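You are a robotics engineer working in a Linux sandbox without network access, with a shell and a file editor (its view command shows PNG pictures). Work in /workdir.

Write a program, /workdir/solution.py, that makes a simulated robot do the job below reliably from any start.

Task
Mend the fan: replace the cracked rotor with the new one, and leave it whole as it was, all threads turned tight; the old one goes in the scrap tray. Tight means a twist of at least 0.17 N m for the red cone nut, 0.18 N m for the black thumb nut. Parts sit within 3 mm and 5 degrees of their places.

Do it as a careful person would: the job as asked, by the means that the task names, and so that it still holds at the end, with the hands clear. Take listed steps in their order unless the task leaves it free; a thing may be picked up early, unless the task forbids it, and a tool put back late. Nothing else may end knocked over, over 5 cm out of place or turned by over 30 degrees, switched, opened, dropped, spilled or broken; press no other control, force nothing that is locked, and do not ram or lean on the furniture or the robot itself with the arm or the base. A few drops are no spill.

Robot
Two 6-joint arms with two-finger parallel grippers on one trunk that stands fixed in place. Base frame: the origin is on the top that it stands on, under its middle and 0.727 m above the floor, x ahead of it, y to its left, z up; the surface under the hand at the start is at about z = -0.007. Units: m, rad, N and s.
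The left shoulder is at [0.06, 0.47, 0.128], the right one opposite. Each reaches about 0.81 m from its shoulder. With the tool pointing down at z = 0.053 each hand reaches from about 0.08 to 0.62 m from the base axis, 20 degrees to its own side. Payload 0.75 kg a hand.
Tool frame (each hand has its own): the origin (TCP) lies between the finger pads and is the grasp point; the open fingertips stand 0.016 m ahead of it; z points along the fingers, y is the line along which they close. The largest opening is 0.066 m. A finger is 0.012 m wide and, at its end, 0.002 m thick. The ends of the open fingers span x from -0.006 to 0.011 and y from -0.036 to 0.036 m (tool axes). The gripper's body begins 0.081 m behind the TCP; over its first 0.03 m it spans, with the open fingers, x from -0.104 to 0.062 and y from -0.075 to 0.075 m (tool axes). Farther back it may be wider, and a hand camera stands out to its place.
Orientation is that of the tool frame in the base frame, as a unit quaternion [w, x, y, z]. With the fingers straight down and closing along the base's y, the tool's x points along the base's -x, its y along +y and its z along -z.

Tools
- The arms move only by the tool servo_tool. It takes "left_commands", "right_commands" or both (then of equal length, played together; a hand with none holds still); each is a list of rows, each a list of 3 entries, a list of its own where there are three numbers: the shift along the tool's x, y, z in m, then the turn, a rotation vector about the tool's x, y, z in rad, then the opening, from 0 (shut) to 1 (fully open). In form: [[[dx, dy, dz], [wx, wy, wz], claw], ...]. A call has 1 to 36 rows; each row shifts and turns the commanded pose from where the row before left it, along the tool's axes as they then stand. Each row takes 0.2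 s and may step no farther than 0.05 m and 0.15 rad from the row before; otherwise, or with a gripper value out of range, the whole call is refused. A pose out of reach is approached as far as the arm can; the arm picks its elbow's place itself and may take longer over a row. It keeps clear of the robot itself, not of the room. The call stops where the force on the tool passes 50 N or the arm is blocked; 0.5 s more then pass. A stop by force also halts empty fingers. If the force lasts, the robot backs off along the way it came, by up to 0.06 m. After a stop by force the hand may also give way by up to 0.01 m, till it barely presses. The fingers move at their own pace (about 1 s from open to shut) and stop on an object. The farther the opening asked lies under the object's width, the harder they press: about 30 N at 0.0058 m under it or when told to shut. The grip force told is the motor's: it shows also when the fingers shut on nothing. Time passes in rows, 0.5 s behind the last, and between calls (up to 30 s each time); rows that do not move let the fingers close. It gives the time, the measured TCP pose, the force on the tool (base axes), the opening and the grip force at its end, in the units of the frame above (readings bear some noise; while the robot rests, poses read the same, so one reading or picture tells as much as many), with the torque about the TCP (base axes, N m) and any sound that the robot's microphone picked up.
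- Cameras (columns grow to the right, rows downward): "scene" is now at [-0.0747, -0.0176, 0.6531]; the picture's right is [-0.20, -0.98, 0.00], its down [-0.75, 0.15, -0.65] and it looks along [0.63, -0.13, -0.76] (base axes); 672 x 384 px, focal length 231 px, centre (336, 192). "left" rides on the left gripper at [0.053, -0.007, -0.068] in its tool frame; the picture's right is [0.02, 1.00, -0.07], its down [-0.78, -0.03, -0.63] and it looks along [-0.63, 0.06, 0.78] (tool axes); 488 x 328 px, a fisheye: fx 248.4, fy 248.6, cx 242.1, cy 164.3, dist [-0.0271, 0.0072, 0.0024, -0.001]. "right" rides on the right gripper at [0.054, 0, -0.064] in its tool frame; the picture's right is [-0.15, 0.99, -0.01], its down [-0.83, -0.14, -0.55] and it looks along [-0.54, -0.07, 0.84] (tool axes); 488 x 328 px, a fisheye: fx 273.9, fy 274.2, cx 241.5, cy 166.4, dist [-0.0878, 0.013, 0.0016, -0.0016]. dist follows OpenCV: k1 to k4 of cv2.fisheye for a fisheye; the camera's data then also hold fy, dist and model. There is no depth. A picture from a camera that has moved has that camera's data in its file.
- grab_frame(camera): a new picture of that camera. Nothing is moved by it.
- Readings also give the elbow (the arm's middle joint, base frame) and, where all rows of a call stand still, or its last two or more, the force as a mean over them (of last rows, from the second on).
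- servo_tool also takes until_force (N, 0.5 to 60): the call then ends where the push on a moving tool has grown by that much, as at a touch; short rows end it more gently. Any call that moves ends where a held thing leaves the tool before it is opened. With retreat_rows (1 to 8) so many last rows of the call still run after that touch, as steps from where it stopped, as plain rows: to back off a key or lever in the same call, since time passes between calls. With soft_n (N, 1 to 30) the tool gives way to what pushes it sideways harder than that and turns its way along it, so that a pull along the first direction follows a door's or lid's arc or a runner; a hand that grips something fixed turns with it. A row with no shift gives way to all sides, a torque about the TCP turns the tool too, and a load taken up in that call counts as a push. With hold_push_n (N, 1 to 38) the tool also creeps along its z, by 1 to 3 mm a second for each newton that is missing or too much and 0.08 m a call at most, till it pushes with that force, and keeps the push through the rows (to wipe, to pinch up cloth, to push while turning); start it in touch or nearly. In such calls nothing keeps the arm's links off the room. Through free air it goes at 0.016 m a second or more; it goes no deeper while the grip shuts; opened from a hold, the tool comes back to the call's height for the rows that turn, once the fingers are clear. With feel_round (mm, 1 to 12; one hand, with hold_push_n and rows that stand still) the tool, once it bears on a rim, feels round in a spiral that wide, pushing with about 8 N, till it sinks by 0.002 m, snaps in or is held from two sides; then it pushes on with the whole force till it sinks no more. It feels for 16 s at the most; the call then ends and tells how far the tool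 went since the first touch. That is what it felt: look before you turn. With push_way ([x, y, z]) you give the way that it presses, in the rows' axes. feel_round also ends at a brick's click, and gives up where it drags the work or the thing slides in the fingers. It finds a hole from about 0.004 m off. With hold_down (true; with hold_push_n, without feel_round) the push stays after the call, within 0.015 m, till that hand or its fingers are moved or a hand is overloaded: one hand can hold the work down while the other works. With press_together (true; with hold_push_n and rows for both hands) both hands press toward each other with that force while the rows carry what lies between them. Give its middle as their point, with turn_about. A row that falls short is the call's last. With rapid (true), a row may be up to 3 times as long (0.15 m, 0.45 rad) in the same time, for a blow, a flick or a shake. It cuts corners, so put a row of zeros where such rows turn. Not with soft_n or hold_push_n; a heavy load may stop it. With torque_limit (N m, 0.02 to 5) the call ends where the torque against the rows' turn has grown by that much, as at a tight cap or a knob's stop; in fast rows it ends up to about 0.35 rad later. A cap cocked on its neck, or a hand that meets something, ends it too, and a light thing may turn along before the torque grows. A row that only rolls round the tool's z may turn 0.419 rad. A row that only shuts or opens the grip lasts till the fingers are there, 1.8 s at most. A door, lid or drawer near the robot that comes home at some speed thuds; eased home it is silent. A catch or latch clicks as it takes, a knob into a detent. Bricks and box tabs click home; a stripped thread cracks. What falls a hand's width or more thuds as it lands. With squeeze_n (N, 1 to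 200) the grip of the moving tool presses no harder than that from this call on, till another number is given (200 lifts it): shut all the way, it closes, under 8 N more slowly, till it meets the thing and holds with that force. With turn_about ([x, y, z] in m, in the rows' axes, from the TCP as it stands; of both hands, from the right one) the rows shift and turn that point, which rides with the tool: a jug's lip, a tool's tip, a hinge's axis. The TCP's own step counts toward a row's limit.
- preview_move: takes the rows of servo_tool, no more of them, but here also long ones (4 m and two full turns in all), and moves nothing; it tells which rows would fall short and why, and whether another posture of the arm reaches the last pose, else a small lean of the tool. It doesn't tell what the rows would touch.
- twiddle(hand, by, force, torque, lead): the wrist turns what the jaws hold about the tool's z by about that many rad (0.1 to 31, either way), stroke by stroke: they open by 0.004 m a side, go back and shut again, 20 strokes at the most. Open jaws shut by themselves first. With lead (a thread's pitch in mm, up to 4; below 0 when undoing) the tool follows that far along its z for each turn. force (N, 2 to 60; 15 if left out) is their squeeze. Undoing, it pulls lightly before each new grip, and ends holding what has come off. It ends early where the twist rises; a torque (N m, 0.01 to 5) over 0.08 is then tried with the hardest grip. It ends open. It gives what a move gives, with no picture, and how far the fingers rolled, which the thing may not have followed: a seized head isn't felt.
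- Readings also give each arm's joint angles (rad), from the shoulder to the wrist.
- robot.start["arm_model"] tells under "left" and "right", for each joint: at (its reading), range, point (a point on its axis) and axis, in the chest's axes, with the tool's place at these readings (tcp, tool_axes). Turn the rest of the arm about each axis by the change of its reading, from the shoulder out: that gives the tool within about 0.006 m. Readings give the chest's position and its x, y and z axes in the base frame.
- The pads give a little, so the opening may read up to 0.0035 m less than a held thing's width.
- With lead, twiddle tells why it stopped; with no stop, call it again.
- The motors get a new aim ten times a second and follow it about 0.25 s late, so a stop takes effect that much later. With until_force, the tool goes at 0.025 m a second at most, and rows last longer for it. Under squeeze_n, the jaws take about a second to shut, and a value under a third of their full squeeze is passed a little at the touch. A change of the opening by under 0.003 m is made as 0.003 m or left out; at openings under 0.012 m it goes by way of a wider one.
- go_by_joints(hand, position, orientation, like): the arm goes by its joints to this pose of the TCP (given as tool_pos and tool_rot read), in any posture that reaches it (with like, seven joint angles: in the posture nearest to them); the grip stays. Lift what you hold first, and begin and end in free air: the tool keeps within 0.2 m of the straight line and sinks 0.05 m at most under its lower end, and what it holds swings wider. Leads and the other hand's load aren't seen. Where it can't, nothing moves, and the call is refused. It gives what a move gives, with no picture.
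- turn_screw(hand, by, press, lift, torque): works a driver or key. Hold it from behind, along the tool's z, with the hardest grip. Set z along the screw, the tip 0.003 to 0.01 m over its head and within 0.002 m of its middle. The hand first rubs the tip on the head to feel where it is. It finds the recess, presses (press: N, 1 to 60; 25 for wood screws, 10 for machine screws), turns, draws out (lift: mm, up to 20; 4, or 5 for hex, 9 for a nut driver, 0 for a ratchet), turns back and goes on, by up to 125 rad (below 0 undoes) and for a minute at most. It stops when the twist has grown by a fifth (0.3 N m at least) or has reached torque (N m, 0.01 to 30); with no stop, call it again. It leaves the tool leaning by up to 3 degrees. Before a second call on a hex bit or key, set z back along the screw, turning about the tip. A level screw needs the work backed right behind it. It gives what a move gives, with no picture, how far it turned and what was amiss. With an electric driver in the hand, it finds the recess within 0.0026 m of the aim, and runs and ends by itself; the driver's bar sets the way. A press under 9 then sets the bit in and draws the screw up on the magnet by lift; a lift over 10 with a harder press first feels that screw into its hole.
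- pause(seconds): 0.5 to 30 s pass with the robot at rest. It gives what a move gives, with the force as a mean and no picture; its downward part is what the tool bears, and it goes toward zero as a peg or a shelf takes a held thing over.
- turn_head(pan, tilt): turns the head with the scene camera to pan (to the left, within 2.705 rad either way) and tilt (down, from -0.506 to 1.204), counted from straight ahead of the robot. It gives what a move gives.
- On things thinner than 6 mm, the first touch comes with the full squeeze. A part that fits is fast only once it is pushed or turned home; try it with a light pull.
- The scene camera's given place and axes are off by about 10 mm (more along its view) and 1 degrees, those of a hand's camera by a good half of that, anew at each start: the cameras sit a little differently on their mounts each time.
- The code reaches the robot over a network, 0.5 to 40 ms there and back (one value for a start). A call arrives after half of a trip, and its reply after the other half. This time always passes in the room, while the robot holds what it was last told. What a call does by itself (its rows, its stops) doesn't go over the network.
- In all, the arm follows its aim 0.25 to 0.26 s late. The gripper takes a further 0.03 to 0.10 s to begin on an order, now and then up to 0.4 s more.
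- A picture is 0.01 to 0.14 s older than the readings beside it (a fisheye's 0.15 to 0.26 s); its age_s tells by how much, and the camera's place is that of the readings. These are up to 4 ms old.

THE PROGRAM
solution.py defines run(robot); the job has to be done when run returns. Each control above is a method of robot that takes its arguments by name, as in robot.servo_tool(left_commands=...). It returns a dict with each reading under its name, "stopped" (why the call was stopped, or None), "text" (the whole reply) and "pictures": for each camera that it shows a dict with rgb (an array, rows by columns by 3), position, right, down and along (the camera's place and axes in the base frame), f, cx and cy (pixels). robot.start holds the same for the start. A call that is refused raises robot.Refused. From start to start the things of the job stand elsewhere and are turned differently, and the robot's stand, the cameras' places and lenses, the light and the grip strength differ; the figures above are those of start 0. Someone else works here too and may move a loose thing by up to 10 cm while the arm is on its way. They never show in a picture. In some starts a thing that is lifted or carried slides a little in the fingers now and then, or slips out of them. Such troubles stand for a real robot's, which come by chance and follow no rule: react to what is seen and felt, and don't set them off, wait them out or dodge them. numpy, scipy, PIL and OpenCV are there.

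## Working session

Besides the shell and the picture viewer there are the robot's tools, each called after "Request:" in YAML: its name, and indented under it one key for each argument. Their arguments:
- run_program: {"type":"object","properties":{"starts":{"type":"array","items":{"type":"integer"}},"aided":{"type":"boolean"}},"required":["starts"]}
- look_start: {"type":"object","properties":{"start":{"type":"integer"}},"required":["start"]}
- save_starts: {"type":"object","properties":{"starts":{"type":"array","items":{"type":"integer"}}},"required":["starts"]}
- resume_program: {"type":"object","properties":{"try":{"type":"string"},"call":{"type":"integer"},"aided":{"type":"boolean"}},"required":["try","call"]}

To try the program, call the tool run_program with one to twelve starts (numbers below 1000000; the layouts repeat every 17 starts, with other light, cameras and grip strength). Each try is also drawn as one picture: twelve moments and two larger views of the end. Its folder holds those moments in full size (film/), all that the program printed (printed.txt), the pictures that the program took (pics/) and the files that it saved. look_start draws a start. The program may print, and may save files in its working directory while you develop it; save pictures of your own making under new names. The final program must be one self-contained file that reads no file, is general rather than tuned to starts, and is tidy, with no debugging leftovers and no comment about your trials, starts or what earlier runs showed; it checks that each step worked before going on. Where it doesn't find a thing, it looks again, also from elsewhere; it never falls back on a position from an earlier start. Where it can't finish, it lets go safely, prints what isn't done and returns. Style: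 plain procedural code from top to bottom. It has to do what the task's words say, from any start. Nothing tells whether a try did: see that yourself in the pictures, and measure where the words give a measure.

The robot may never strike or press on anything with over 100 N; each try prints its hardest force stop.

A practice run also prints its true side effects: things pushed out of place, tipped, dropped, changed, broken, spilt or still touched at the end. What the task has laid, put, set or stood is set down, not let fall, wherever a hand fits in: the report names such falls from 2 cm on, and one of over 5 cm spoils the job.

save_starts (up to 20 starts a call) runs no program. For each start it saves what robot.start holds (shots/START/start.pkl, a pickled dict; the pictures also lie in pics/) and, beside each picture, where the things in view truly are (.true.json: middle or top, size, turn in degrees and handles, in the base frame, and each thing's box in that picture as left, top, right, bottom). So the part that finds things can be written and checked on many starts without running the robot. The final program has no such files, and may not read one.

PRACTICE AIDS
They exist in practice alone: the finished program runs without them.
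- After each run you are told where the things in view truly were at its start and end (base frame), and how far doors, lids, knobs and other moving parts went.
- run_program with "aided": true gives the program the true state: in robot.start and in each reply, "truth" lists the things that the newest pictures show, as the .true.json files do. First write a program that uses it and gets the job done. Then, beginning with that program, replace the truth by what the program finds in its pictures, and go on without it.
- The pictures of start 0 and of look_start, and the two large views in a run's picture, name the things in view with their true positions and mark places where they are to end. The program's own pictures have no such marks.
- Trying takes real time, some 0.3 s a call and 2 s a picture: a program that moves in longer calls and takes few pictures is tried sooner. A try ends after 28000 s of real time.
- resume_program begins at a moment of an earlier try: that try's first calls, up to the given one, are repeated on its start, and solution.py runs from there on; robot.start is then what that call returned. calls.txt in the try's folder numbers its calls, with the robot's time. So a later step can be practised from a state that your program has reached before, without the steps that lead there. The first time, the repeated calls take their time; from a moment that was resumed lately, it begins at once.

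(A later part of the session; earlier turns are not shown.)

```bash
cd /workdir/dev; cat p5_job.py; cat x9.py; cat dbg.py
```

```text
# ---------------------------------------------------------------- the fan as a whole

def work_place():
    """Where both hands reach the fan."""
    middle = state["cal"][BOARD][0]
    return np.array([np.clip(0.30, middle - 0.058, middle + 0.058), 0.02, fan_centre()[2]])


def hub_pose(swing, above=0.0):
    """The tool's pose on the guard's hub, with each finger midway between two spokes."""
    yaw = outward("left", fan_centre()) - swing / 2
    turn = attitude(yaw + wrap(fan_yaw() + np.pi / 8 - yaw, np.pi / 4))
    return fan_centre() + UP * (PARTS["hub"]["tips"] * size() + TIP + above) - turn[:, 0] * FINGER_MIDDLE, turn


def walk_fan(shift, swing):
    """The fan is too heavy to lift and tips when dragged, so twist it to and fro as it slides."""
    hand = "left"
    travel(hand, *hub_pose(swing, 0.04))
    if not track_fan(take_view(hand)):
        return
    lower(hand, *hub_pose(swing, 0.012), within=0.001)
    at, axes = hub_pose(swing)
    lower(hand, at, axes, within=0.0015, height=0.0015)
    grip(hand, "hub")
    count = int(length(shift) / 0.007 + abs(swing) / 0.5) + 1
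    path = [joints(hand)]
    for i, part in enumerate(np.minimum(np.arange(1, count + 5) / count, 1.0)):
        turn = spin(swing * part + 0.1 * min(3, count + 3 - i) * (-1) ** i) @ axes
        path.append(solve_joints(hand, at + shift * part + (axes - turn)[:, 0] * FINGER_MIDDLE, turn, q=path[-1]))
        if path[-1] is None:
            raise Trouble("the fan's way is out of reach")
    try:
        follow(hand, path[1:], learn=0)
    finally:
        now, now_axes = tool(hand)
        state["cal"][FAN][[0, 1, 3]] += *(now - at)[:2], bearing((now_axes @ axes.T)[:, 0])
    open_for(hand, "hub")


def shift_fan(place, yaw):
    release_fan()
    open_for("left", "hub")
    for within in (0.008, 0.008, 0.012, 0.016, 0.025):
        locate_fan("left")
        shift, swing = (place - fan_centre()) * [1, 1, 0], wrap(yaw - fan_yaw())
        DBG("fan off", MM(shift), MM(swing))
        if length(shift) < within and abs(swing) < 8 * within:
            return
        walk_fan(shift, swing)
    raise Trouble("the fan doesn't get to its place")


def hold_fan():
    """Press the fan onto the board with the right hand, which leans clear of the left one."""
    if state["holding"]:
        return
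    hand = "right"
    if length(tool(hand)[0] - rest_place(hand)) > 0.05:
        park(hand)
    locate_fan("left")
    aside = fan_centre() + [0.0, 0.1, 0.1]
    move("left", aside, attitude(outward("left", aside)))
    spot = fan_centre() + heading(fan_yaw() - np.pi / 4) * 0.108 * size()
    turn = attitude(outward(hand, spot) + 0.3, 1.08) @ spin(np.pi / 2)
    place = spot - turn[:, 2] * TIP
    set_jaws(hand, 0.0)
    swing_to(hand, solve_joints(hand, place + UP * 0.07 - turn[:, 2] * 0.04, turn))
    state["holding"] = True
    move(hand, place + UP * 0.025, turn)
    move(hand, place + UP * 0.004, turn, step=0.008)
    DBG("hold fan", MM(tool(hand)[0] - place), wrench(hand), joints(hand))
    servo(hand, still(10), hold_push_n=6, hold_down=True, push_way=(turn.T @ -UP).tolist())
    DBG("held fan", MM(tool(hand)[0] - place), wrench(hand), extra(state["reading"]))
    if length(tool(hand)[0] - place) > 0.015:
        raise Trouble("the right hand missed the fan's corner")


def release_fan():
    if state["holding"]:
        hand = "right"
        servo(hand, [(tool(hand)[1].T @ UP * 0.02, np.zeros(3))] * 4)
        swing_to(hand, solve_joints(hand, rest_place(hand), attitude(0.5)))
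        state["holding"] = False


# ---------------------------------------------------------------- threads

def regrip(name, place, way):
    """Open, roll the wrist back for a stroke this way (1 tightens) and centre it on the nut as seen."""
    hand = "left"
    open_for(hand, name, roll(joints(hand)[5] - way * STROKE / 2) + still(1))
    pose = find_part(take_view(hand), name, (place, np.eye(3)), 0.012, height=0.0005, tilt=0.002, least=0.35)
    DBG("nut", name, pose and MM(pose[0] - seat(name)[0]), pose and MM(tool(hand)[0] - grasp_pose(hand, name, pose)[0]), TP(name, pose))
    if pose is None:
        state["loose"][name] = place, np.eye(3)
        raise Trouble("the %s is not on its thread" % name)
    settle(hand, grasp_pose(hand, name, (pose[0], np.eye(3)), 0.0015)[0], upright(hand), within=0.0015, height=0.0025)
    return pose[0]


def unscrew(name):
    """Turn a nut till it is seen to rise, then on past the end of its thread. Returns its pose."""
    place, strokes_left = seat(name)[0], 6
    for _ in range(18):
        place = regrip(name, place, -1)
        if not strokes_left:
            return place, np.eye(3)
        risen = place[2] - seat(name)[0][2]
        strokes_left -= risen > 0.002
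        grip("left", name, roll(-STROKE, -LEAD * (risen < 0.005)))
        place = place + UP * np.clip(PARTS[name]["thread"] - risen, 0.0, LEAD)
    raise Trouble("the %s doesn't come off its thread" % name)


def nip_up(hand):
    """Go on turning in small steps. Returns the greatest twist that lasted, less the wrist's friction."""
    twists, greatest = [0.0, 0.0], 0.0
    while greatest < TIGHT + 0.12 and len(twists) < 16 and joints(hand)[5] > -2.95:
        servo(hand, roll(np.clip((0.55 - twist(hand)) / 8, 0.015, 0.06)))
        twists.append(twist(hand) - WRIST_FRICTION)
        greatest = max(greatest, np.mean(twists[-3:]), twists[-1] - 0.1)
    DBG("nip", greatest, np.round(twists[2:], 2), joints(hand)[5])
    return greatest


def screw_on(name, place):
    """Run a nut down in long strokes, then tighten it, with a margin if the grip allows."""
    hand, margin = "left", 0.06
    for _ in range(18):
        place = regrip(name, place, 1)
        gap = place[2] - seat(name)[0][2]
        grip(hand, name)
        if name not in state["snug"]:
            reading = servo(hand, roll(STROKE - 0.3, LEAD, 0.41 if gap > 0.002 else 0.15), torque_limit=0.12)
            DBG("stroke", twist(hand), joints(hand)[5], wrench(hand), extra(reading))
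            place = place - UP * np.clip(gap, 0.0, LEAD)
            if not reading["stopped"] and twist(hand) < 0.25:
                continue
        reached = nip_up(hand)
        if reached > TIGHT / 2:
            state["snug"].add(name)
            if reached > TIGHT + margin:
                return
            margin /= 2
        else:
            state["snug"].discard(name)
    raise Trouble("the %s doesn't get tight" % name)


# ---------------------------------------------------------------- the steps of the job

def begin(the_robot):
    global robot
    robot = the_robot
    start = robot.start
    state.clear()
    state.update(reading=start, model=start["arm_model"], chest=np.array(start["chest position"]),
                 cal=np.zeros(len(SPREAD)), covariance=np.diag(SPREAD ** 2),
                 claw={}, aim={}, lag={}, given_mount={}, loose={}, held={}, snug=set(), holding=False)
    for hand in HANDS:
        state["claw"][hand], state["lag"][hand] = 1.0, SAG + np.outer([-1, 1], PLAY)
        guess_aim(hand)
        place, turn, _ = read_pose(hand, np.array(start["arm_model"][hand]["at"])[JOINTS])
        eye, axes = given_pose(start["pictures"][hand])
        state["given_mount"][hand] = turn.T @ (eye - place), turn.T @ axes
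    state["mount"] = dict(state["given_mount"])


def check_cameras():
    for hand in HANDS:
        park(hand)
    for hand in HANDS:
        calibrate_mount(hand)


def survey():
    """Find the board, the fan, the new rotor and the tray, and calibrate both arms on the fan."""
    for hand in HANDS:
        park(hand)
    for head in (None, (0.0, 1.0), (0.25, 0.85), (-0.25, 1.1)):
        if head:
            state["reading"] = robot.turn_head(pan=head[0], tilt=head[1])
        state["cal"] = np.zeros(len(SPREAD))
        scene = take_view("scene")
        if find_bench(scene):
            break
    else:
        raise Trouble("the fan is not in sight")
    views = calibrate_arm("left")
    park("left")
    calibrate_arm("right")
    supports = []
    for _ in range(2):
        state["cal"][FAN][3] = wrap(fan_yaw() + np.pi / 2 - WORK_YAW, np.pi) + WORK_YAW
        supports.append((sum(likeness(view, name, seat(name)) for view in views for name in THUMB_NUTS), fan_yaw()))
    state["cal"][FAN][3] = max(supports)[1]
    state["home"] = fan_centre(), fan_yaw()
    DBG("diagonal", supports)
    for name in ("new rotor", "tray"):
        state["loose"][name] = np.r_[state["cal"][BOARD][:2] - [0.0, 0.2], board_height()], np.eye(3)
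        find_loose(scene, name, 0.35)


def make_room(name):
    """Lay the new rotor aside if it is in the way of the fan."""
    hand = "right"
    locate(hand, name)
    if room_at(name, state["loose"][name][0]) < 0:
        fetch(hand, name)
        put_down(hand, aside_pose(hand))
    park(hand)


def bring_fan():
    shift_fan(work_place(), WORK_YAW)


def return_fan():
    shift_fan(*state["home"])


def sight_seat(hand, name):
    """Measure the fan from right above a part's seat, with the hand open for that part."""
    open_for(hand, name)
    travel(hand, *grasp_pose(hand, name, seat(name), 0.04))
    if not track_fan(take_view(hand)):
        locate_fan(hand)
        travel(hand, *grasp_pose(hand, name, seat(name), 0.04))


def reach_for(hand, name):
    """Put the open fingers round a part that sits on the fan."""
    sight_seat(hand, name)
    lower(hand, *grasp_pose(hand, name, seat(name), PARTS[name]["thread"] / 3), within=0.001, height=0.0012)


def take_off(hand, name):
    """Free a part from the fan and lift it clear of its pin."""
    reach_for(hand, name)
    pose = seat(name)
    if PARTS[name]["thread"]:
        pose = unscrew(name)
        settle(hand, grasp_pose(hand, name, pose)[0], upright(hand), 0.001, 0.0012)
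    elif name in ROTORS:
        pose = find_part(take_view(hand), name, pose, 0.003) or pose
    pick_up(hand, name, pose)


def lay_aside(name):
    """Take a part off and set it on the board; the cone nut, which is needed first, stays in the hand."""
    hand = "left"
    if name in state["loose"]:
        open_for(hand, name)
        locate(hand, name)
        if room_at(name, state["loose"][name][0]) > 0:
            park(hand)
            return
        fetch(hand, name)
    else:
        hold_fan()
        take_off(hand, name)
    (rest_on if name == "cone nut" else put_down)(hand, aside_pose(hand))


def scrap(name):
    hand = "right"
    release_fan()
    open_for(hand, name)
    locate(hand, "tray")
    (fetch if name in state["loose"] else take_off)(hand, name)
    travel(hand, *tool_for(hand, state["loose"]["tray"], 0.04))
    if likeness(check_hold(hand), "tray", state["loose"]["tray"]) < 0.3:
        park(hand)
        find_loose(take_view("scene"), "tray", 0.2)
    place, turn = state["loose"]["tray"]
    put_down(hand, (place + UP * TRAY_FLOOR * size(), turn))
    locate(hand, "tray")
    if length(state["loose"][name][0] - state["loose"]["tray"][0]) > 0.015:
        raise Trouble("the %s is not in the tray" % name)


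def sink(hand, name, place, turn):
    """Lower a part along its pin, feeling round where a bore bears on a rim. Tells whether it went down."""
    entry, rest = PARTS[name]["entry"] * size(), PARTS[name]["thread"]
    for height in np.linspace(entry, rest - 0.002, int((entry - rest) / 0.008) + 2)[1:]:
        if tool(hand)[0][2] - place[2] < height + 0.001:
            continue
        move(hand, place + UP * height, turn, step=0.003, learn=0)
        DBG("slide", MM(height), MM(tool(hand)[0] - place), wrench(hand))
        before = tool(hand)[0][2]
        if before - place[2] > height + 0.005:
            if name == "guard":
                return False
            servo(hand, still(5), hold_push_n=5, feel_round=4)
            DBG("felt", MM(tool(hand)[0] - place), wrench(hand), extra(state["reading"]))
            sunk = before - tool(hand)[0][2]
            reset_aim(hand)
            DBG("eased", MM(tool(hand)[0] - place), wrench(hand))
            if sunk < 0.0025:
                return False
    return True


def slide_on(hand, name):
    """Lead the held part onto its pin, as far as it goes without turning."""
    entry = PARTS[name]["entry"] * size()
    for aside in [np.zeros(3)] + [heading(angle) * 0.0015 for angle in np.arange(5) * 0.8 * np.pi]:
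        for above in (0.025, 0.009):
            travel(hand, *tool_for(hand, seat(name), entry + above))
            view = check_hold(hand)
            if tilt_of(state["held"][hand][2]) > 0.15:
                raise Trouble("the %s has tilted in the fingers" % name)
            if name != "guard":
                track_fan(view)
        place, turn = tool_for(hand, seat(name))
        move(hand, place + aside + UP * (entry + 0.003), turn, step=0.003)
        settle(hand, place + aside + UP * (entry + 0.003), turn, within=0.0005, height=0.0015)
        if sink(hand, name, place + aside, turn):
            return
    raise Trouble("the %s doesn't go onto its pin" % name)


def check_seated(hand, name):
    """See that a part sits level on its seat."""
    for above, swing in ((0.0, 0.0), (0.03, 0.0), (0.0, 0.5)):
        if above or swing:
            move(hand, tool(hand)[0] + UP * above, spin(swing) @ grasp_pose(hand, name, seat(name))[1], rest=1)
        view = take_view(hand)
        track_fan(view)
        place, turn = seat(name)
        pose = find_part(view, name, (place, turn), 0.005, 0.1 if name == "guard" else np.pi,
                         height=0.003, tilt=0.002 if PARTS[name]["thread"] else 0.05)
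        DBG("seated", name, pose and MM(pose[0] - place), pose and np.degrees(pose[1][:2, 2]), pose and np.degrees(wrap(bearing(turn.T @ pose[1][:, 0]), np.pi)), TP(name, pose))
        if pose is not None and length(pose[0] - place) < 0.003 and tilt_of(pose[1]) < 0.05:
            if name != "guard" or abs(pose[1][:, 0] @ turn[:, 1]) < 0.03:
                return
    if not PARTS[name]["thread"]:
        state["loose"][name] = pose or seat(name)
    raise Trouble("the %s is not on its seat" % name)


def fit(name):
    """Put a part on the fan, and tighten it if it is a nut."""
    hand = "right" if name in ROTORS else "left"
    if hand == "left":
        hold_fan()
    if name == "guard":
        sight_seat(hand, name)
    if name in state["loose"]:
        fetch(hand, name)
        depth = state["held"][hand][1][2]
        check_hold(hand)
        if state["held"][hand][1][2] > depth + 0.004 or tilt_of(state["held"][hand][2]) > 0.15:
            raise Trouble("the %s has slid in the fingers" % name)
    if hand in state["held"]:
        slide_on(hand, name)
        del state["held"][hand]
    else:
        reach_for(hand, name)
    if PARTS[name]["thread"]:
        screw_on(name, seat(name)[0] + UP * PARTS[name]["thread"] * (name not in state["snug"]))
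    let_go(hand, name)
    check_seated(hand, name)


def clear_hands():
    release_fan()
    for hand in HANDS:
        park(hand)


def recover(names):
    """After a mishap: note what was lost, draw empty hands clear, and set these parts down if held."""
    release_fan()
    for hand in HANDS:
        if hand in state["held"] and not has_width(hand, state["held"][hand][0]):
            state["loose"][state["held"][hand][0]] = held_pose(hand)
            del state["held"][hand]
        if hand not in state["held"]:
            set_jaws(hand, width(hand) + 0.012 * (state["claw"][hand] == 0))
            reset_aim(hand)
            rise(hand)
    for hand in HANDS:
        if hand in state["held"] and state["held"][hand][0] in names:
            reset_aim(hand)
            put_down(hand, aside_pose(hand))


STEPS = [
    ("checking the hands' cameras", check_cameras),
    ("finding the fan", survey),
    ("making room for the fan", make_room, "new rotor"),
    ("bringing the fan within reach of both hands", bring_fan),
    ("taking off the near thumb nut", lay_aside, "near thumb nut"),
    ("taking off the far thumb nut", lay_aside, "far thumb nut"),
    ("taking off the guard", lay_aside, "guard"),
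    ("taking off the cone nut", lay_aside, "cone nut"),
    ("putting the old rotor in the scrap tray", scrap, "old rotor"),
    ("fitting the new rotor", fit, "new rotor"),
    ("tightening the cone nut", fit, "cone nut"),
    ("fitting the guard", fit, "guard"),
    ("tightening the far thumb nut", fit, "far thumb nut"),
    ("tightening the near thumb nut", fit, "near thumb nut"),
    ("putting the fan back", return_fan),
    ("clearing the hands", clear_hands),
]




def run(r):
    first = START(r)
    for i, (what, step, *args) in enumerate(STEPS):
        if first <= i < LAST:
            for attempt in range(5):
                try:
                    if attempt: recover(args)
                    state['step'] = i; CHECK(what); step(*args); break
                except (Trouble, r.Refused) as t:
                    DBG('TROUBLE', what, t); print(len(LOG) + BASE[0], what, ':', str(t)[:110])
            else: return
    state['step'] = LAST; CHECK('end')
# ---- development only
import pickle, os, time, traceback
np.set_printoptions(precision=4, suppress=True, linewidth=220, legacy='1.25')
LOG = []; CK = {}; VIEWS = []
def DBG(*a): print('[%d %.0fs]' % (len(LOG) + BASE[0], state["reading"].get("time_s", 0)), *[round(float(x), 4) if isinstance(x, (float, np.floating)) else x for x in a], file=OUT, flush=True)
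OUT = open('dbg.txt', 'w')
BASE = [0]
class Spy:
    def __init__(s, r): s._r = r; s.start = r.start; s.Refused = r.Refused
    def __getattr__(s, n):
        f = getattr(s._r, n)
        def g(**k):
            r = f(**k); LOG.append((n, k, {a: b for a, b in r.items() if a != 'pictures'}))
            if r.get('truth') and n == 'grab_frame': state['truth'] = r['truth']
            return r
        return g
def extra(r):
    skip = ('time_s', 'left_', 'right_', 'chest', 'head pan', 'left joints', 'right joints')
    return ' | '.join(l for l in r['text'].split('\n') if not l.startswith(skip))
def CHECK(name):
    CK[len(LOG) + BASE[0]] = pickle.dumps(state); DBG('CHECK', name)
_take = take_view
def take_view(name, *a, **k):
    v = _take(name, *a, **k)
    v['n'] = len(LOG) + BASE[0]
    VIEWS.append((dict({a: b for a, b in v.items() if a not in ('image', 'clear')}, clear=v['clear'].astype(np.uint8), truth=LOG[-1][2].get('truth')), pickle.dumps({a: b for a, b in state.items() if a != 'reading'}), {a: b for a, b in state['reading'].items() if a != 'pictures'}))
    return v
def TRUTH(name, near=None):
    c = [t for t in state.get('truth') or robot.start.get('truth') or [] if t['name'] == name and 'centre' in t]
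    if near is not None: c.sort(key=lambda t: length(np.array(t['centre']) - near))
    return c[0] if c else None
def TT(name, near=None):
    t = TRUTH(name, near); return t and (t['centre'], t['yaw'], t['tilt'])
def RESUME(r, run, call):
    global robot
    robot = r; state.update(pickle.loads(pickle.load(open('/workdir/runs/%s/ck.pkl' % run, 'rb'))[call])); state['reading'] = r.start; BASE[0] = call
def wrench(hand):
    r = state['reading']; return 'F%s T%.2f' % (r[hand + '_wrist_force'], tool(hand)[1][:, 2] @ r[hand + '_ft_torque'])
_run = run
def run(r):
    t0 = time.time()
    try: _run(Spy(r))
    except Exception: print(traceback.format_exc())
    DBG('real', round(time.time() - t0), 'cpu', round(time.process_time()))
    pickle.dump(LOG, open('log.pkl', 'wb')); pickle.dump(CK, open('ck.pkl', 'wb')); pickle.dump(VIEWS, open('views.pkl', 'wb')); pickle.dump(FITS, open('fits.pkl', 'wb'))
def MM(v): return np.round(np.array(v) * 1e3, 1)

VERB = [0]
def FOLLOW(hand, path, ways, aims):
    if VERB[0]: DBG('   way', np.round(ways[-1], 1), 'lag', MM(aims[-1] - joints(hand)).round(0), 'err', MM(path[-1] - joints(hand)).round(0))
FITS = []
def FIT(views, kind, outline_of, change, marks):
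    DBG('fit', kind, views[-1]['n'], MM(change), round(share(np.hstack(marks), 24), 2))
    FITS.append((views[-1]['n'], kind, trace(views[-1], outline_of(views[-1], change))[0], marks[-1]))
TNAME = {'near thumb nut': 'black thumb nut', 'far thumb nut': 'black thumb nut', 'cone nut': 'red cone nut', 'guard': 'wire guard', 'old rotor': 'cracked rotor', 'new rotor': 'new rotor', 'tray': 'scrap tray'}
def TP(name, pose): return TT(TNAME[name], pose[0] if pose else tool('left')[0])
def START(r):
    if not FROM: begin(r); return 0
    RESUME(r, *FROM); state.setdefault('snug', set()); return state['step']
```

```bash
cd /workdir/dev; cat p2_cal.py; cat p3_see.py
```

```text
# ---------------------------------------------------------------- calibration

PLATE_POINTS = 160


def finger_outline(view, change):
    brighter = (0.58, 0.58, 0.58)
    lines = []
    for side in (1, -1):
        corners = (FINGER + [0, view["width"] / 2, 0]) * [1, side, 1]
        for first, count, inset in ((1, 20, 0.05), (2, 10, 0.2), (4, 20, 0.08)):
            a, b = corners[[first, first + 1]][::-side]
            lines.append(line(a, b, count, brighter, inset=inset))
    return seen_from(np.vstack(lines), shifted(state["given_mount"][view["name"]], change))


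def fit_mount(views):
    """How the camera's seat differs from its data, from the fingers' outline."""
    covariance = np.diag(np.array([0.006] * 3 + [0.007] * 3) ** 2)
    rough = [dict(view, image=60 * np.log(np.clip(view["image"], 35, 110))) for view in views]
    best = (0.0, None)
    for start in np.vstack([np.zeros(6), 0.007 * np.eye(6)[:3], -0.007 * np.eye(6)[:3]]):
        change = fit_outline(rough, finger_outline, start, covariance, (30, 20, 12, 6), np.zeros(6))[0]
        change, _, marks = fit_outline(views, finger_outline, change, covariance, (4, 2, 2), np.zeros(6))
        best = max(best, (share(np.hstack(marks)), change), key=lambda fit: fit[0])
        if best[0] > 0.9:
            break
    return best


def calibrate_mount(hand):
    for yaw in (0.0, 0.5, -0.5):
        views = []
        move(hand, rest_place(hand) - 0.05 * UP, attitude(yaw))
        for opening in (0.02, MAX_WIDTH):
            set_jaws(hand, opening)
            servo(hand, still(2))
            views.append(take_view(hand, mask_fingers=False))
        quality, change = fit_mount(views)
        DBG("mount", hand, quality, change * 1e3)
        if quality > 0.8:
            state["mount"][hand] = shifted(state["given_mount"][hand], change)
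            return
    raise Trouble("the %s camera doesn't show its fingers clearly" % hand)


def fan_centre():
    """The middle of the plate's top face."""
    return state["cal"][FAN][:3].copy()


def fan_yaw():
    return state["cal"][FAN][3]


def size():
    return state["cal"][FAN][4]


def board_height():
    return fan_centre()[2] - PLATE_HEIGHT * size()


def seat(name):
    """The pose that a part has on the whole fan; its x points to the far stud."""
    turn = spin(fan_yaw() + np.pi / 4)
    out = {"near thumb nut": -STUD_OUT, "far thumb nut": STUD_OUT}.get(name, 0.0)
    return fan_centre() + turn @ [out, 0.0, PARTS[name]["seat"]] * size(), turn


def inside_board(points):
    """How far inside the board's green face these points lie."""
    board = state["cal"][BOARD]
    return (board[3:] - np.abs((points[..., :2] - board[:2]) @ spin(board[2])[:2, :2])).min(-1)


def ground(points):
    """The height of the board or the table under these points."""
    return board_height() - BOARD_THICKNESS * size() * (inside_board(points) < -0.008)


def behind_fan(eye, points, fan):
    """Which of these low points the fan's plate or duct hides from the eye."""
    hidden = np.zeros(points.shape[:-1], bool)
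    for depth, half, norm in ((0.0, 0.101, np.inf), (0.035, 0.09, 2), (0.065, 0.09, 2)):
        part = (fan[2] - depth * fan[4] - eye[2]) / (points[..., 2] - eye[2])
        crossing = (eye + (points - eye) * part[..., None] - fan[:3]) @ spin(fan[3])
        hidden |= (np.linalg.norm(crossing[..., :2], norm, -1) < half * fan[4]) & (part > 0) & (part < 1)
    return hidden


def bench_outline(view, cal):
    """The edges of the fan's plate, then those of the board's green face."""
    pose, fan, board = camera(view, cal), cal[FAN], cal[BOARD]
    square = np.array([[1.0, -1, 0], [1, 1, 0], [-1, 1, 0], [-1, -1, 0], [1, -1, 0]])
    plate = square * PLATE_HALF * fan[4] @ spin(fan[3]).T + fan[:3]
    green = square * [board[3], board[4], 0] @ spin(board[2]).T + [*board[:2], fan[2] - PLATE_HEIGHT * fan[4]]
    lines = [line(a, b, PLATE_POINTS // 4, seen=(pose[0] - a) @ (a + b - 2 * fan[:3]) < 0)
             for a, b in zip(plate, plate[1:])]
    rim = np.vstack([line(a, b, count, (1.0, -0.5, 0.0)) for a, b, count in zip(green, green[1:], (70, 30, 70, 30))])
    rim[:, 9] = ~behind_fan(pose[0], rim[:, :3], fan)
    return seen_from(np.vstack(lines + [rim]), pose)


def blue_blob(view, near, within):
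    """The middle of the guard's blue knob in a view, or None."""
    image = cv2.GaussianBlur(view["image"], (0, 0), 1.0) + 10
    blueness = np.minimum(np.log(image[..., 2] / image[..., 0]), 3 * np.log(image[..., 2] / image[..., 1]))
    rows, columns = np.indices(blueness.shape)
    blueness *= (np.hypot(columns - near[0], rows - near[1]) < within) * view["clear"]
    smooth = cv2.GaussianBlur(blueness, (0, 0), 2.0)
    peak = np.unravel_index(smooth.argmax(), smooth.shape)
    labels = ndimage.label(blueness > 0.65 * smooth[peak])[0]
    if smooth[peak] < 0.2 or not labels[peak]:
        return None
    return np.array(ndimage.center_of_mass(labels == labels[peak])[::-1])


def knob_pixel(view, cal):
    place, axes = camera(view, cal)
    return project(view, (cal[FAN][:3] + UP * (KNOB_TOP - 0.006) * cal[FAN][4] - place) @ axes)


def fit_knob(views, cal, covariance):
    """A first calibration that brings the knob to where the views show it."""
    sights = [(view, blue_blob(view, knob_pixel(view, cal), 90)) for view in views]
    sights = [(view, blob) for view, blob in sights if blob is not None]
    known, start = np.linalg.inv(covariance), cal
    for scale in (30, 15, 8, 4, 3) if sights else ():
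        misses = np.array([np.hstack([knob_pixel(view, cal + nudge) - blob for view, blob in sights])
                           for nudge in 1e-6 * np.eye(len(cal) + 1, len(cal))])
        miss, slope = misses[-1], (misses[:-1] - misses[-1]).T * 1e6
        weight = 1 / (4 + 4 * (miss / scale) ** 2)
        cal = cal + np.linalg.solve(known + (slope.T * weight) @ slope,
                                    known @ (start - cal) - (slope.T * weight) @ miss)
    return cal


def calibrate_arm(hand):
    """Look at the fan from several sides and fit the arm's errors to what is seen."""
    views = []
    for looks in (((0.0, 0.15, 0.0), (0.9, 0.10, 0.0), (0.3, 0.09, 0.25), (-0.9, 0.14, 0.0), (-1.6, 0.10, 0.0)),
                  ((-0.4, 0.16, 0.1), (0.5, 0.15, 0.0), (1.4, 0.12, 0.0))):
        for swing, height, lean in looks:
            over = within_reach(hand, fan_centre() + UP * height, attitude(outward(hand, fan_centre())))
            swing *= SIDE[hand] * np.interp(length((over - fan_centre())[:2]), (0.03, 0.12), (1.0, 0.35))
            yaw = outward(hand, fan_centre()) + swing
            turn = attitude(yaw, lean)
            place = fan_centre() + UP * height - heading(yaw) * (0.015 + lean * height)
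            move(hand, within_reach(hand, place, turn), turn, rest=3)
            views.append(take_view(hand))
        cal = fit_knob(views, state["cal"], state["covariance"])
        cal, covariance, marks = fit_outline(views, bench_outline, cal, state["covariance"],
                                             (16, 12, 8, 5, 3, 2, 2), state["cal"])
        DBG("arm", hand, [(round(share(m[:PLATE_POINTS]), 2), round(share(m[PLATE_POINTS:]), 2)) for m in marks], np.degrees(cal[ARM[hand]][:6]), cal[FAN], np.sqrt(np.diag(covariance))[FAN])
        if share(np.hstack([mark[:PLATE_POINTS] for mark in marks])) > 0.65:
            state["cal"], state["covariance"] = cal, covariance
            return views
    raise Trouble("the %s camera doesn't find the fan's outline" % hand)


# ---------------------------------------------------------------- seeing the parts
# A part's pose is the middle of its underside and its axes.

EAR_POINTS = 72
GUARD_RINGS = ((0.0377, 0.022), (0.0523, 0.0195), (0.0668, 0.016), (0.0815, 0.0025))


def drum(eye, radius, low, high, count=36):
    """The outline of an upright cylinder as seen from the eye."""
    rims = [circle(radius, low, count), circle(radius, high, count)]
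    for rim, faces_eye in zip(rims, (eye[2] < low, eye[2] > high)):
        rim[:, 9] = faces_eye | (((eye - rim[:, :3])[:, :2] * rim[:, :2]).sum(1) > 0)
    half = np.arccos(min(1.0, radius / (length(eye[:2]) + 1e-9)))
    flanks = [heading(bearing(eye) + side * half) * radius for side in (1, -1)]
    return np.vstack(rims + [line(at + UP * low, at + UP * high, 4, seen=half > 0.3, inset=0.2) for at in flanks])


def chain(corners, count, inset=0.15):
    return np.vstack([line(a, b, count, inset=inset) for a, b in zip(corners, corners[1:])])


def all_round(outline, times):
    return np.vstack([placed(outline, 0.0, spin(i * 2 * np.pi / times)) for i in range(times)])


def shape_outline(name, eye):
    """A part's outline at size 1, in its own axes."""
    if name in THUMB_NUTS:
        return drum(eye, 0.0125, 0.0, 0.0158)
    if name == "cone nut":
        return np.vstack([drum(eye, 0.0152, 0.0, 0.0133), circle(0.005, 0.0226, 12)])
    if name in ROTORS:
        half = np.array([[24, 12, 11.3], [47.7, 24.8, 13.9], [57.3, 22.5, 13.4], [69.4, 11.8, 11.2]])
        blade = np.vstack([half, half[::-1] * [1, -1, -1] + [0, 0, 17.6]]) / 1000
        return np.vstack([all_round(chain(blade, 3, 0.22), 5), circle(0.0211, 0.0219, 30), circle(0.0042, 0.0243, 16)])
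    if name == "guard":
        ear = chain(np.array([[90, 9.8, 4], [116.3, 9.8, 4], [116.3, -9.8, 4], [90, -9.8, 4]]) / 1000, 8)
        hole = placed(circle(0.0038, EAR, 12), [STUD_OUT, 0, 0], np.eye(3))
        return np.vstack([all_round(np.vstack([ear, hole]), 2), drum(eye, 0.0155, 0.0236, 0.0388, 24),
                          circle(0.0234, 0.0236, 24)])
    if name == "tray":
        return all_round(line([0.08, -0.066, 0.0215], [0.08, 0.066, 0.0215], 20), 4)
    plate = all_round(line([PLATE_HALF, -PLATE_HALF, PLATE_HEIGHT], [PLATE_HALF, PLATE_HALF, PLATE_HEIGHT], 20), 4)
    return np.vstack([plate, circle(0.077, PLATE_HEIGHT, 24)])


def part_outline(view, name, pose):
    place, turn = pose
    return placed(shape_outline(name, (camera(view)[0] - place) @ turn / size()), place, turn * size())


def fit_part(view, name, pose, spread, radii, axes=np.eye(3)):
    """A part's pose and how well it fits, given the spread of its shift and turn along these axes."""
    def outline_of(view, change):
        return seen_from(part_outline(view, name, shifted(pose, change)), camera(view))

    root = np.kron(np.eye(2), axes) * spread * [1, 1, 1, 1, 1, 1 if PARTS[name]["sides"] else 0.01]
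    change, _, marks = fit_outline([view], outline_of, np.zeros(6), root @ root.T, radii)
    FIT([view], name, outline_of, change, marks)
    ears = share(marks[0][:EAR_POINTS], 48) if name == "guard" else 1.0
    return shifted(pose, change), min(share(marks[0], 24), ears)


def edge_grain(view, blur):
    """At each pixel, the doubled angle of the edge there, as a vector of length 0 to 1."""
    down, right = np.gradient(cv2.GaussianBlur(view["image"], (0, 0), blur), axis=(0, 1))
    grain = np.dstack([(down ** 2 - right ** 2).sum(2), (-2 * right * down).sum(2)])
    return grain * (view["clear"] / ((right ** 2 + down ** 2).sum(2) + float(5 / blur) ** 2))[..., None]


def edge_support(view, grain, outline, shifts, turns=np.eye(3)[None]):
    """For each shift and turn of an outline, how well the picture's edges run along it (up to 1)."""
    place, axes = camera(view)
    outline, turns = outline[outline[:, 9] > 0], turns.swapaxes(1, 2) @ axes
    points = outline[:, :3] @ turns + (shifts[:, None] - place) @ axes
    pixels = project(view, points)
    way = project(view, points + 1e-4 * outline[:, 3:6] @ turns) - pixels
    double, found = 2 * np.arctan2(way[..., 1], way[..., 0]), sample(grain, pixels)
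    total = (found[..., 0] * np.cos(double) + found[..., 1] * np.sin(double)).sum(1)
    hidden = len(outline) - sample(view["clear"], pixels).sum(1)
    return (total + 0.08 * hidden) / (len(outline) - 0.6 * hidden)


def likeness(view, name, pose):
    return edge_support(view, edge_grain(view, 1.5), part_outline(view, name, pose), np.zeros((1, 3)))[0]


def grid(span, step):
    steps = np.arange(-int(span / step), int(span / step) + 1) * step
    return np.stack(np.meshgrid(steps, steps, [0.0]), -1).reshape(-1, 3)


def colours_at(view, points):
    """The logarithms of red, green and blue at these points, and which of them are in sight."""
    pixels = pixels_of(view, points)
    return np.log(sample(cv2.blur(view["image"], (3, 3)), pixels) + 10), sample(view["clear"], pixels) > 0.5


def on_colour(view, name, pose, shifts):
    """Those shifts that put a part's top on its own colour."""
    part = PARTS[name]
    spots = placed(circle(*part["top"], 8), pose[0], pose[1] * size())[:, :3]
    colours, seen = colours_at(view, spots + shifts[:, None])
    warmth, green = colours[..., 0] - colours[..., 2], colours[..., 1] - colours[..., [0, 2]].max(-1)
    fits = (warmth > part["warmth"][0]) & (warmth < part["warmth"][1]) & (green < 0.08)
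    return shifts[(fits & seen).sum(1) > 0.55 * seen.sum(1)]


def search(view, name, pose, span, swing=np.pi):
    """The pose near this one where the picture looks most like the part, or None."""
    pixel = length(pose[0] - camera(view)[0]) / view["f"]
    step = max(0.001, 1.5 * pixel, span / 60)
    shifts, best = grid(span, step), (0.3, None)
    if span > 0.05:
        if name in state["loose"]:
            shifts[:, 2] = ground(pose[0] + shifts) - pose[0][2]
            shifts = shifts[length((pose[0] + shifts - fan_centre())[:, :2]) > 0.09]
        for twin in set(THUMB_NUTS) & set(state["loose"]) - {name} if name in THUMB_NUTS else ():
            shifts = shifts[length(pose[0] + shifts - state["loose"][twin][0]) > 0.02]
        shifts, best = on_colour(view, name, pose, shifts), (0.38, None)
    grain = edge_grain(view, max(1.2, 0.55 * step / pixel))
    sides, turn_step = PARTS[name]["sides"], 1.5 * step / 0.1
    count = int(min(swing, np.pi / sides) / turn_step) + 1 if sides else 0
    for yaw in np.arange(-count, count + 1) * turn_step if len(shifts) else ():
        turn = pose[1] @ spin(yaw)
        support = edge_support(view, grain, part_outline(view, name, (pose[0], turn))[::2], shifts)
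        if support.max() > best[0]:
            best = support.max(), (pose[0] + shifts[support.argmax()], turn)
    DBG("search", name, len(shifts), best[0], best[1] and MM(best[1][0] - pose[0]))
    return best[1]


def find_part(view, name, pose, span, swing=np.pi, height=0.002, tilt=0.01, least=0.5):
    """The part's measured pose, or None where the view doesn't show it near this pose."""
    pose = search(view, name, pose, span, swing)
    if pose is None:
        return None
    pose, quality = fit_part(view, name, pose, (0.003, 0.003, height, tilt, tilt, 0.04),
                             (12, 8, 5, 3, 2) if tilt > 0.03 else (5, 3, 2))
    return pose if quality > least else None


def search_askew(view, name, pose, shifts, spread, axes=np.eye(3)):
    """The likeliest pose among random changes (spread along these axes) about the part's top."""
    lever = pose[1][:, 2] * PARTS[name]["top"][1] * size()
    outline = placed(part_outline(view, name, (pose[0] + shifts[0], pose[1]))[::2], -pose[0] - shifts[0] - lever, np.eye(3))
    if name == "guard":
        outline = np.vstack([outline] + [placed(circle(*ring, 32), -lever, pose[1] * size()) for ring in GUARD_RINGS])
    chance, changes, grain = np.random.default_rng(0), np.hstack([shifts, 0 * shifts]), edge_grain(view, 1.2)
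    for blur in (3.0, 2.5, 2.0, 1.5, 1.0):
        changes = np.repeat(changes, 12000 // len(changes), 0)
        changes += chance.uniform(-1, 1, changes.shape) * spread @ np.kron(np.eye(2), axes).T
        support = edge_support(view, cv2.GaussianBlur(grain, (0, 0), blur), outline, pose[0] + lever + changes[:, :3],
                               Rotation.from_rotvec(changes[:, 3:]).as_matrix())
        changes, spread = changes[np.argsort(-support)[:60]], np.minimum(spread, np.repeat([0.001, 0.03], 3) * blur)
    DBG("askew", name, support.max(), MM(changes[0]))
    turn = rot(changes[0, 3:])
    return pose[0] + lever + changes[0, :3] - turn @ lever, turn @ pose[1]


def find_fallen(view, name, near, span):
    """The pose of a part that may lie on or lean against something, or None. Its hub is sought first."""
    pose = np.r_[near[:2], board_height()], np.eye(3)
    outline, grain = part_outline(view, name, pose), edge_grain(view, 2.5)
    hub = outline[length((outline[:, :3] - pose[0])[:, :2]) < 0.024 * size()]
    layers = [on_colour(view, name, pose, grid(span, max(0.003, span / 60)) + UP * z) for z in np.arange(-0.01, 0.1, 0.01)]
    layers = [shifts for shifts in layers if len(shifts)]
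    if not layers:
        return None
    support = np.hstack([edge_support(view, grain, hub, shifts) for shifts in layers])
    shifts = np.vstack(layers)[np.argsort(-support)[:8]]
    DBG("hub", name, support.max(), MM(shifts[0]))
    place, turn = search_askew(view, name, pose, shifts, (0.002, 0.002, 0.005, 0.7, 0.7, 0.7))
    for yaw in np.arange(4) * np.pi / 4:
        found = find_part(view, name, (place, turn @ spin(yaw)), 0.003, 0.45, 0.004, 0.03, 0.52)
        if found is not None:
            return found
    return None


def find_board(view):
    """The middle, yaw and half sides of the board's green face, or None."""
    points = grid(0.52, 0.004) + [0.3, 0, 0]
    side = round(len(points) ** 0.5)
    colours, seen = colours_at(view, points.reshape(side, side, 3))
    greenness = np.where(seen & (colours[..., 1] > colours[..., 2] - 0.2), colours[..., 1] - colours[..., 0], -1.0)
    green = np.abs(greenness - np.sort(greenness.ravel())[-4000]) < 0.08
    labels = ndimage.label(ndimage.binary_opening(green, iterations=2))[0].ravel()
    green = (labels > 0) & (np.bincount(labels)[labels] > 200)
    if green.sum() < 3000:
        return None
    (x, y), sides, angle = cv2.minAreaRect(points[green, :2].astype(np.float32))
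    return x, y, wrap(np.radians(angle), np.pi / 2), min(sides) / 2, max(sides) / 2


def find_bench(view):
    """Place the board and the fan roughly from a view of the scene camera."""
    board = find_board(view)
    if board is None:
        return False
    fits = []
    for scale in (0.95, 1.0, 1.06):
        state["cal"][BOARD], state["cal"][FAN] = board, (0, 0, 0, 0, scale)
        pose = search(view, "whole fan", (np.array([*board[:2], 0.003]), np.eye(3)), 0.3)
        if pose is not None:
            state["cal"][FAN] = *(pose[0] + UP * PLATE_HEIGHT * scale), bearing(pose[1][:, 0]), scale
            cal, covariance, marks = fit_outline([view], bench_outline, state["cal"], np.diag(SPREAD ** 2), (4, 3, 2, 2))
            fits.append((share(marks[0][:PLATE_POINTS], 40), cal, covariance))
    quality, cal, covariance = max(fits, key=lambda fit: fit[0], default=(0, None, None))
    DBG("bench", [round(fit[0], 2) for fit in fits])
    if quality < 0.5:
        return False
    state["cal"], state["covariance"] = cal, covariance + np.diag((0.15 * SPREAD) ** 2)
    return True
```

```bash
cd /workdir/dev; cat ed.py d.sh ok.py tr.py mate.py; ls ../runs | tail -30; python3 ok.py 024
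```

```text
def sub(f,a,b,n=1):
    s=open(f).read()
    assert s.count(a)>=1,(f,a)
    assert n==0 or s.count(a)==n,(f,a,s.count(a))
    open(f,'w').write(s.replace(a,b))
def fn(f,name,new):
    import re
    s=open(f).read();i=s.index('def %s('%name);m=re.search(r'\n\n\n',s[i:])
    j=i+m.start() if m else len(s)
    open(f,'w').write(s[:i]+new.strip('\n')+s[j:] if new.strip() else s[:i]+s[j+3:])
#!/bin/bash
# d.sh run from to [exclude regex]
awk -v a=$2 -v b=$3 '{n=substr($1,2)+0} n>=a && n<=b' /workdir/runs/$1/dbg.txt | grep -Ev "${4:- search | fit }" | sed 's/  */ /g; s/thumb nut/tn/; s/\(\.[0-9][0-9]\)[0-9][0-9]\b/\1/g' | cut -c1-${W:-150}
# success check from an aided run's log
import sys,glob,pickle,numpy as np
for d in sorted(sum([glob.glob(f'../runs/{a}*') for a in sys.argv[1:]],[])):
    t=open(d+'/dbg.txt').read().split('\n')
    print(d[8:],[l for l in t if 'CHECK' in l][-1],[l.split('TROUBLE')[1][:70] for l in t if 'TROUBLE' in l])
# tr.py run from to name : truth of a thing over calls
import pickle,sys,numpy as np
L=pickle.load(open(f'../runs/{sys.argv[1]}/log.pkl','rb'));N=len(open(f'../runs/{sys.argv[1]}/calls.txt').read().strip().split('\n'));base=N-len(L)
h=sys.argv[5] if len(sys.argv)>5 else 'left'
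for i in range(int(sys.argv[2]),int(sys.argv[3])+1):
    n,k,r=L[i-base-1]
    if n=='grab_frame': continue
    p=np.array(r[h+'_tool_pos']);T=[t for t in r.get('truth') or [] if sys.argv[4] in t['name'] and 'centre' in t];T.sort(key=lambda t:np.linalg.norm(t['centre']-p))
    c=k.get(h+'_commands')
    print(i,len(c) if c else n,c and (np.sum([x[0] for x in c],0)*1e3).round(0).astype(int).tolist(),c and round(sum(x[1][2] for x in c),1),(p*1e3).round(0).astype(int).tolist(),'F',np.round(r[h+'_wrist_force']).astype(int).tolist(),r[h+'_ft_torque'][2],'w',r[h+'_gripper_width'],T and (T[0]['centre'],T[0]['yaw'],T[0]['tilt']),(r['stopped'] or '')[:50],*[l for l in r['text'].split('\n') if l.startswith('heard')])
import sys,re,glob,pickle,numpy as np,collections
for d in sorted(sum([glob.glob(f'../runs/{a}*') for a in sys.argv[1:]],[])):
    out=[];cur=None
    for l in open(d+'/dbg.txt'):
        if 'CHECK' in l:
            cur=l.split('CHECK')[1].split()
            if cur[0] in('fitting','tightening'): out.append(' '+cur[2]+':')
        elif ' felt ' in l: out.append('F' if 'sank' in l else 'f')
        elif ' slide ' in l: out.append('.')
        elif 'TROUBLE' in l: out.append('!')
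    print(d[8:],''.join(out))
019_start11
019_start15
019_start7
020_start10
020_start11
020_start12
020_start13
020_start14
020_start15
020_start16
020_start18
020_start20
020_start21
020_start7
020_start8
021_start8
022_start18
023_start10
024_start17
024_start19
024_start22
024_start23
024_start24
024_start25
024_start26
024_start27
024_start28
024_start29
024_start30
024_start31
024_start17 [605 1097s] CHECK end []
024_start19 [596 1092s] CHECK end []
024_start22 [599 1104s] CHECK end []
024_start23 [627 1147s] CHECK end []
024_start24 [602 1054s] CHECK end [' taking off the cone nut the left arm was stopped: stopped in row 5 (l']
024_start25 [618 1134s] CHECK end []
024_start26 [607 1055s] CHECK tightening the far thumb nut [' tightening the far thumb nut the left hand missed the far thumb nut', ' tightening the far thumb nut the left hand missed the far thumb nut', " tightening the far thumb nut a move is out of the left arm's reach", " tightening the far thumb nut a move is out of the left arm's reach", " tightening the far thumb nut a move is out of the left arm's reach"]
024_start27 [594 1104s] CHECK end []
024_start28 [638 1153s] CHECK end []
024_start29 [716 1342s] CHECK tightening the cone nut [' putting the old rotor in the scrap tray the right arm was stopped: st', ' tightening the cone nut the left hand missed the cone nut', " tightening the cone nut the cone nut doesn't stay where it was seen", " tightening the cone nut the cone nut doesn't stay where it was seen", " tightening the cone nut the cone nut doesn't stay where it was seen", " tightening the cone nut the cone nut doesn't stay where it was seen"]
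024_start30 [605 1070s] CHECK end []
024_start31 [608 1110s] CHECK end []
```

```bash
cd /workdir/dev; grep -n "CHECK\|TROUBLE" ../runs/024_start26/dbg.txt | cut -c1-170; grep -n "CHECK\|TROUBLE" ../runs/024_start29/dbg.txt | cut -c1-220;  grep -n "CHECK\|TROUBLE" ../runs/024_start24/dbg.txt | cut -c1-220
```

```text
1:[0 0s] CHECK checking the hands' cameras
4:[18 19s] CHECK finding the fan
18:[45 68s] CHECK making room for the fan
22:[49 81s] CHECK bringing the fan within reach of both hands
31:[63 111s] CHECK taking off the near thumb nut
96:[128 240s] CHECK taking off the far thumb nut
153:[185 349s] CHECK taking off the guard
165:[206 379s] CHECK taking off the cone nut
224:[260 495s] CHECK putting the old rotor in the scrap tray
246:[291 538s] CHECK fitting the new rotor
274:[322 579s] CHECK tightening the cone nut
347:[390 727s] CHECK fitting the guard
378:[430 778s] CHECK tightening the far thumb nut
451:[492 900s] TROUBLE tightening the far thumb nut the left hand missed the far thumb nut
452:[499 910s] CHECK tightening the far thumb nut
477:[568 990s] TROUBLE tightening the far thumb nut the left hand missed the far thumb nut
478:[575 998s] CHECK tightening the far thumb nut
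484:[585 1023s] TROUBLE tightening the far thumb nut a move is out of the left arm's reach
485:[591 1030s] CHECK tightening the far thumb nut
489:[601 1047s] TROUBLE tightening the far thumb nut a move is out of the left arm's reach
490:[607 1055s] CHECK tightening the far thumb nut
494:[617 1071s] TROUBLE tightening the far thumb nut a move is out of the left arm's reach
1:[0 0s] CHECK checking the hands' cameras
4:[18 18s] CHECK finding the fan
18:[45 66s] CHECK making room for the fan
38:[73 113s] CHECK bringing the fan within reach of both hands
47:[89 147s] CHECK taking off the near thumb nut
112:[158 280s] CHECK taking off the far thumb nut
176:[225 406s] CHECK taking off the guard
188:[245 435s] CHECK taking off the cone nut
247:[297 546s] CHECK putting the old rotor in the scrap tray
261:[323 585s] TROUBLE putting the old rotor in the scrap tray the right arm was stopped: stopped in row 3 (left hand): the held thing left the tool; the commanded pose is now the measured one
269:[338 605s] CHECK putting the old rotor in the scrap tray
294:[371 650s] CHECK fitting the new rotor
322:[400 689s] CHECK tightening the cone nut
466:[478 849s] TROUBLE tightening the cone nut the left hand missed the cone nut
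467:[485 859s] CHECK tightening the cone nut
648:[571 1044s] TROUBLE tightening the cone nut the cone nut doesn't stay where it was seen
649:[578 1054s] CHECK tightening the cone nut
770:[640 1189s] TROUBLE tightening the cone nut the cone nut doesn't stay where it was seen
771:[647 1198s] CHECK tightening the cone nut
889:[709 1333s] TROUBLE tightening the cone nut the cone nut doesn't stay where it was seen
890:[716 1342s] CHECK tightening the cone nut
1014:[780 1486s] TROUBLE tightening the cone nut the cone nut doesn't stay where it was seen
1:[0 0s] CHECK checking the hands' cameras
4:[18 19s] CHECK finding the fan
18:[45 67s] CHECK making room for the fan
22:[49 82s] CHECK bringing the fan within reach of both hands
31:[66 117s] CHECK taking off the near thumb nut
96:[128 239s] CHECK taking off the far thumb nut
158:[193 362s] CHECK taking off the guard
170:[215 392s] CHECK taking off the cone nut
225:[259 494s] TROUBLE taking off the cone nut the left arm was stopped: stopped in row 5 (left hand): the held thing left the tool; the commanded pose is now the measured one
226:[266 503s] CHECK taking off the cone nut
233:[271 508s] CHECK putting the old rotor in the scrap tray
255:[302 550s] CHECK fitting the new rotor
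283:[338 597s] CHECK tightening the cone nut
353:[411 738s] CHECK fitting the guard
378:[444 780s] CHECK tightening the far thumb nut
445:[513 899s] CHECK tightening the near thumb nut
514:[580 1012s] CHECK putting the fan back
523:[598 1049s] CHECK clearing the hands
524:[602 1054s] CHECK end
```

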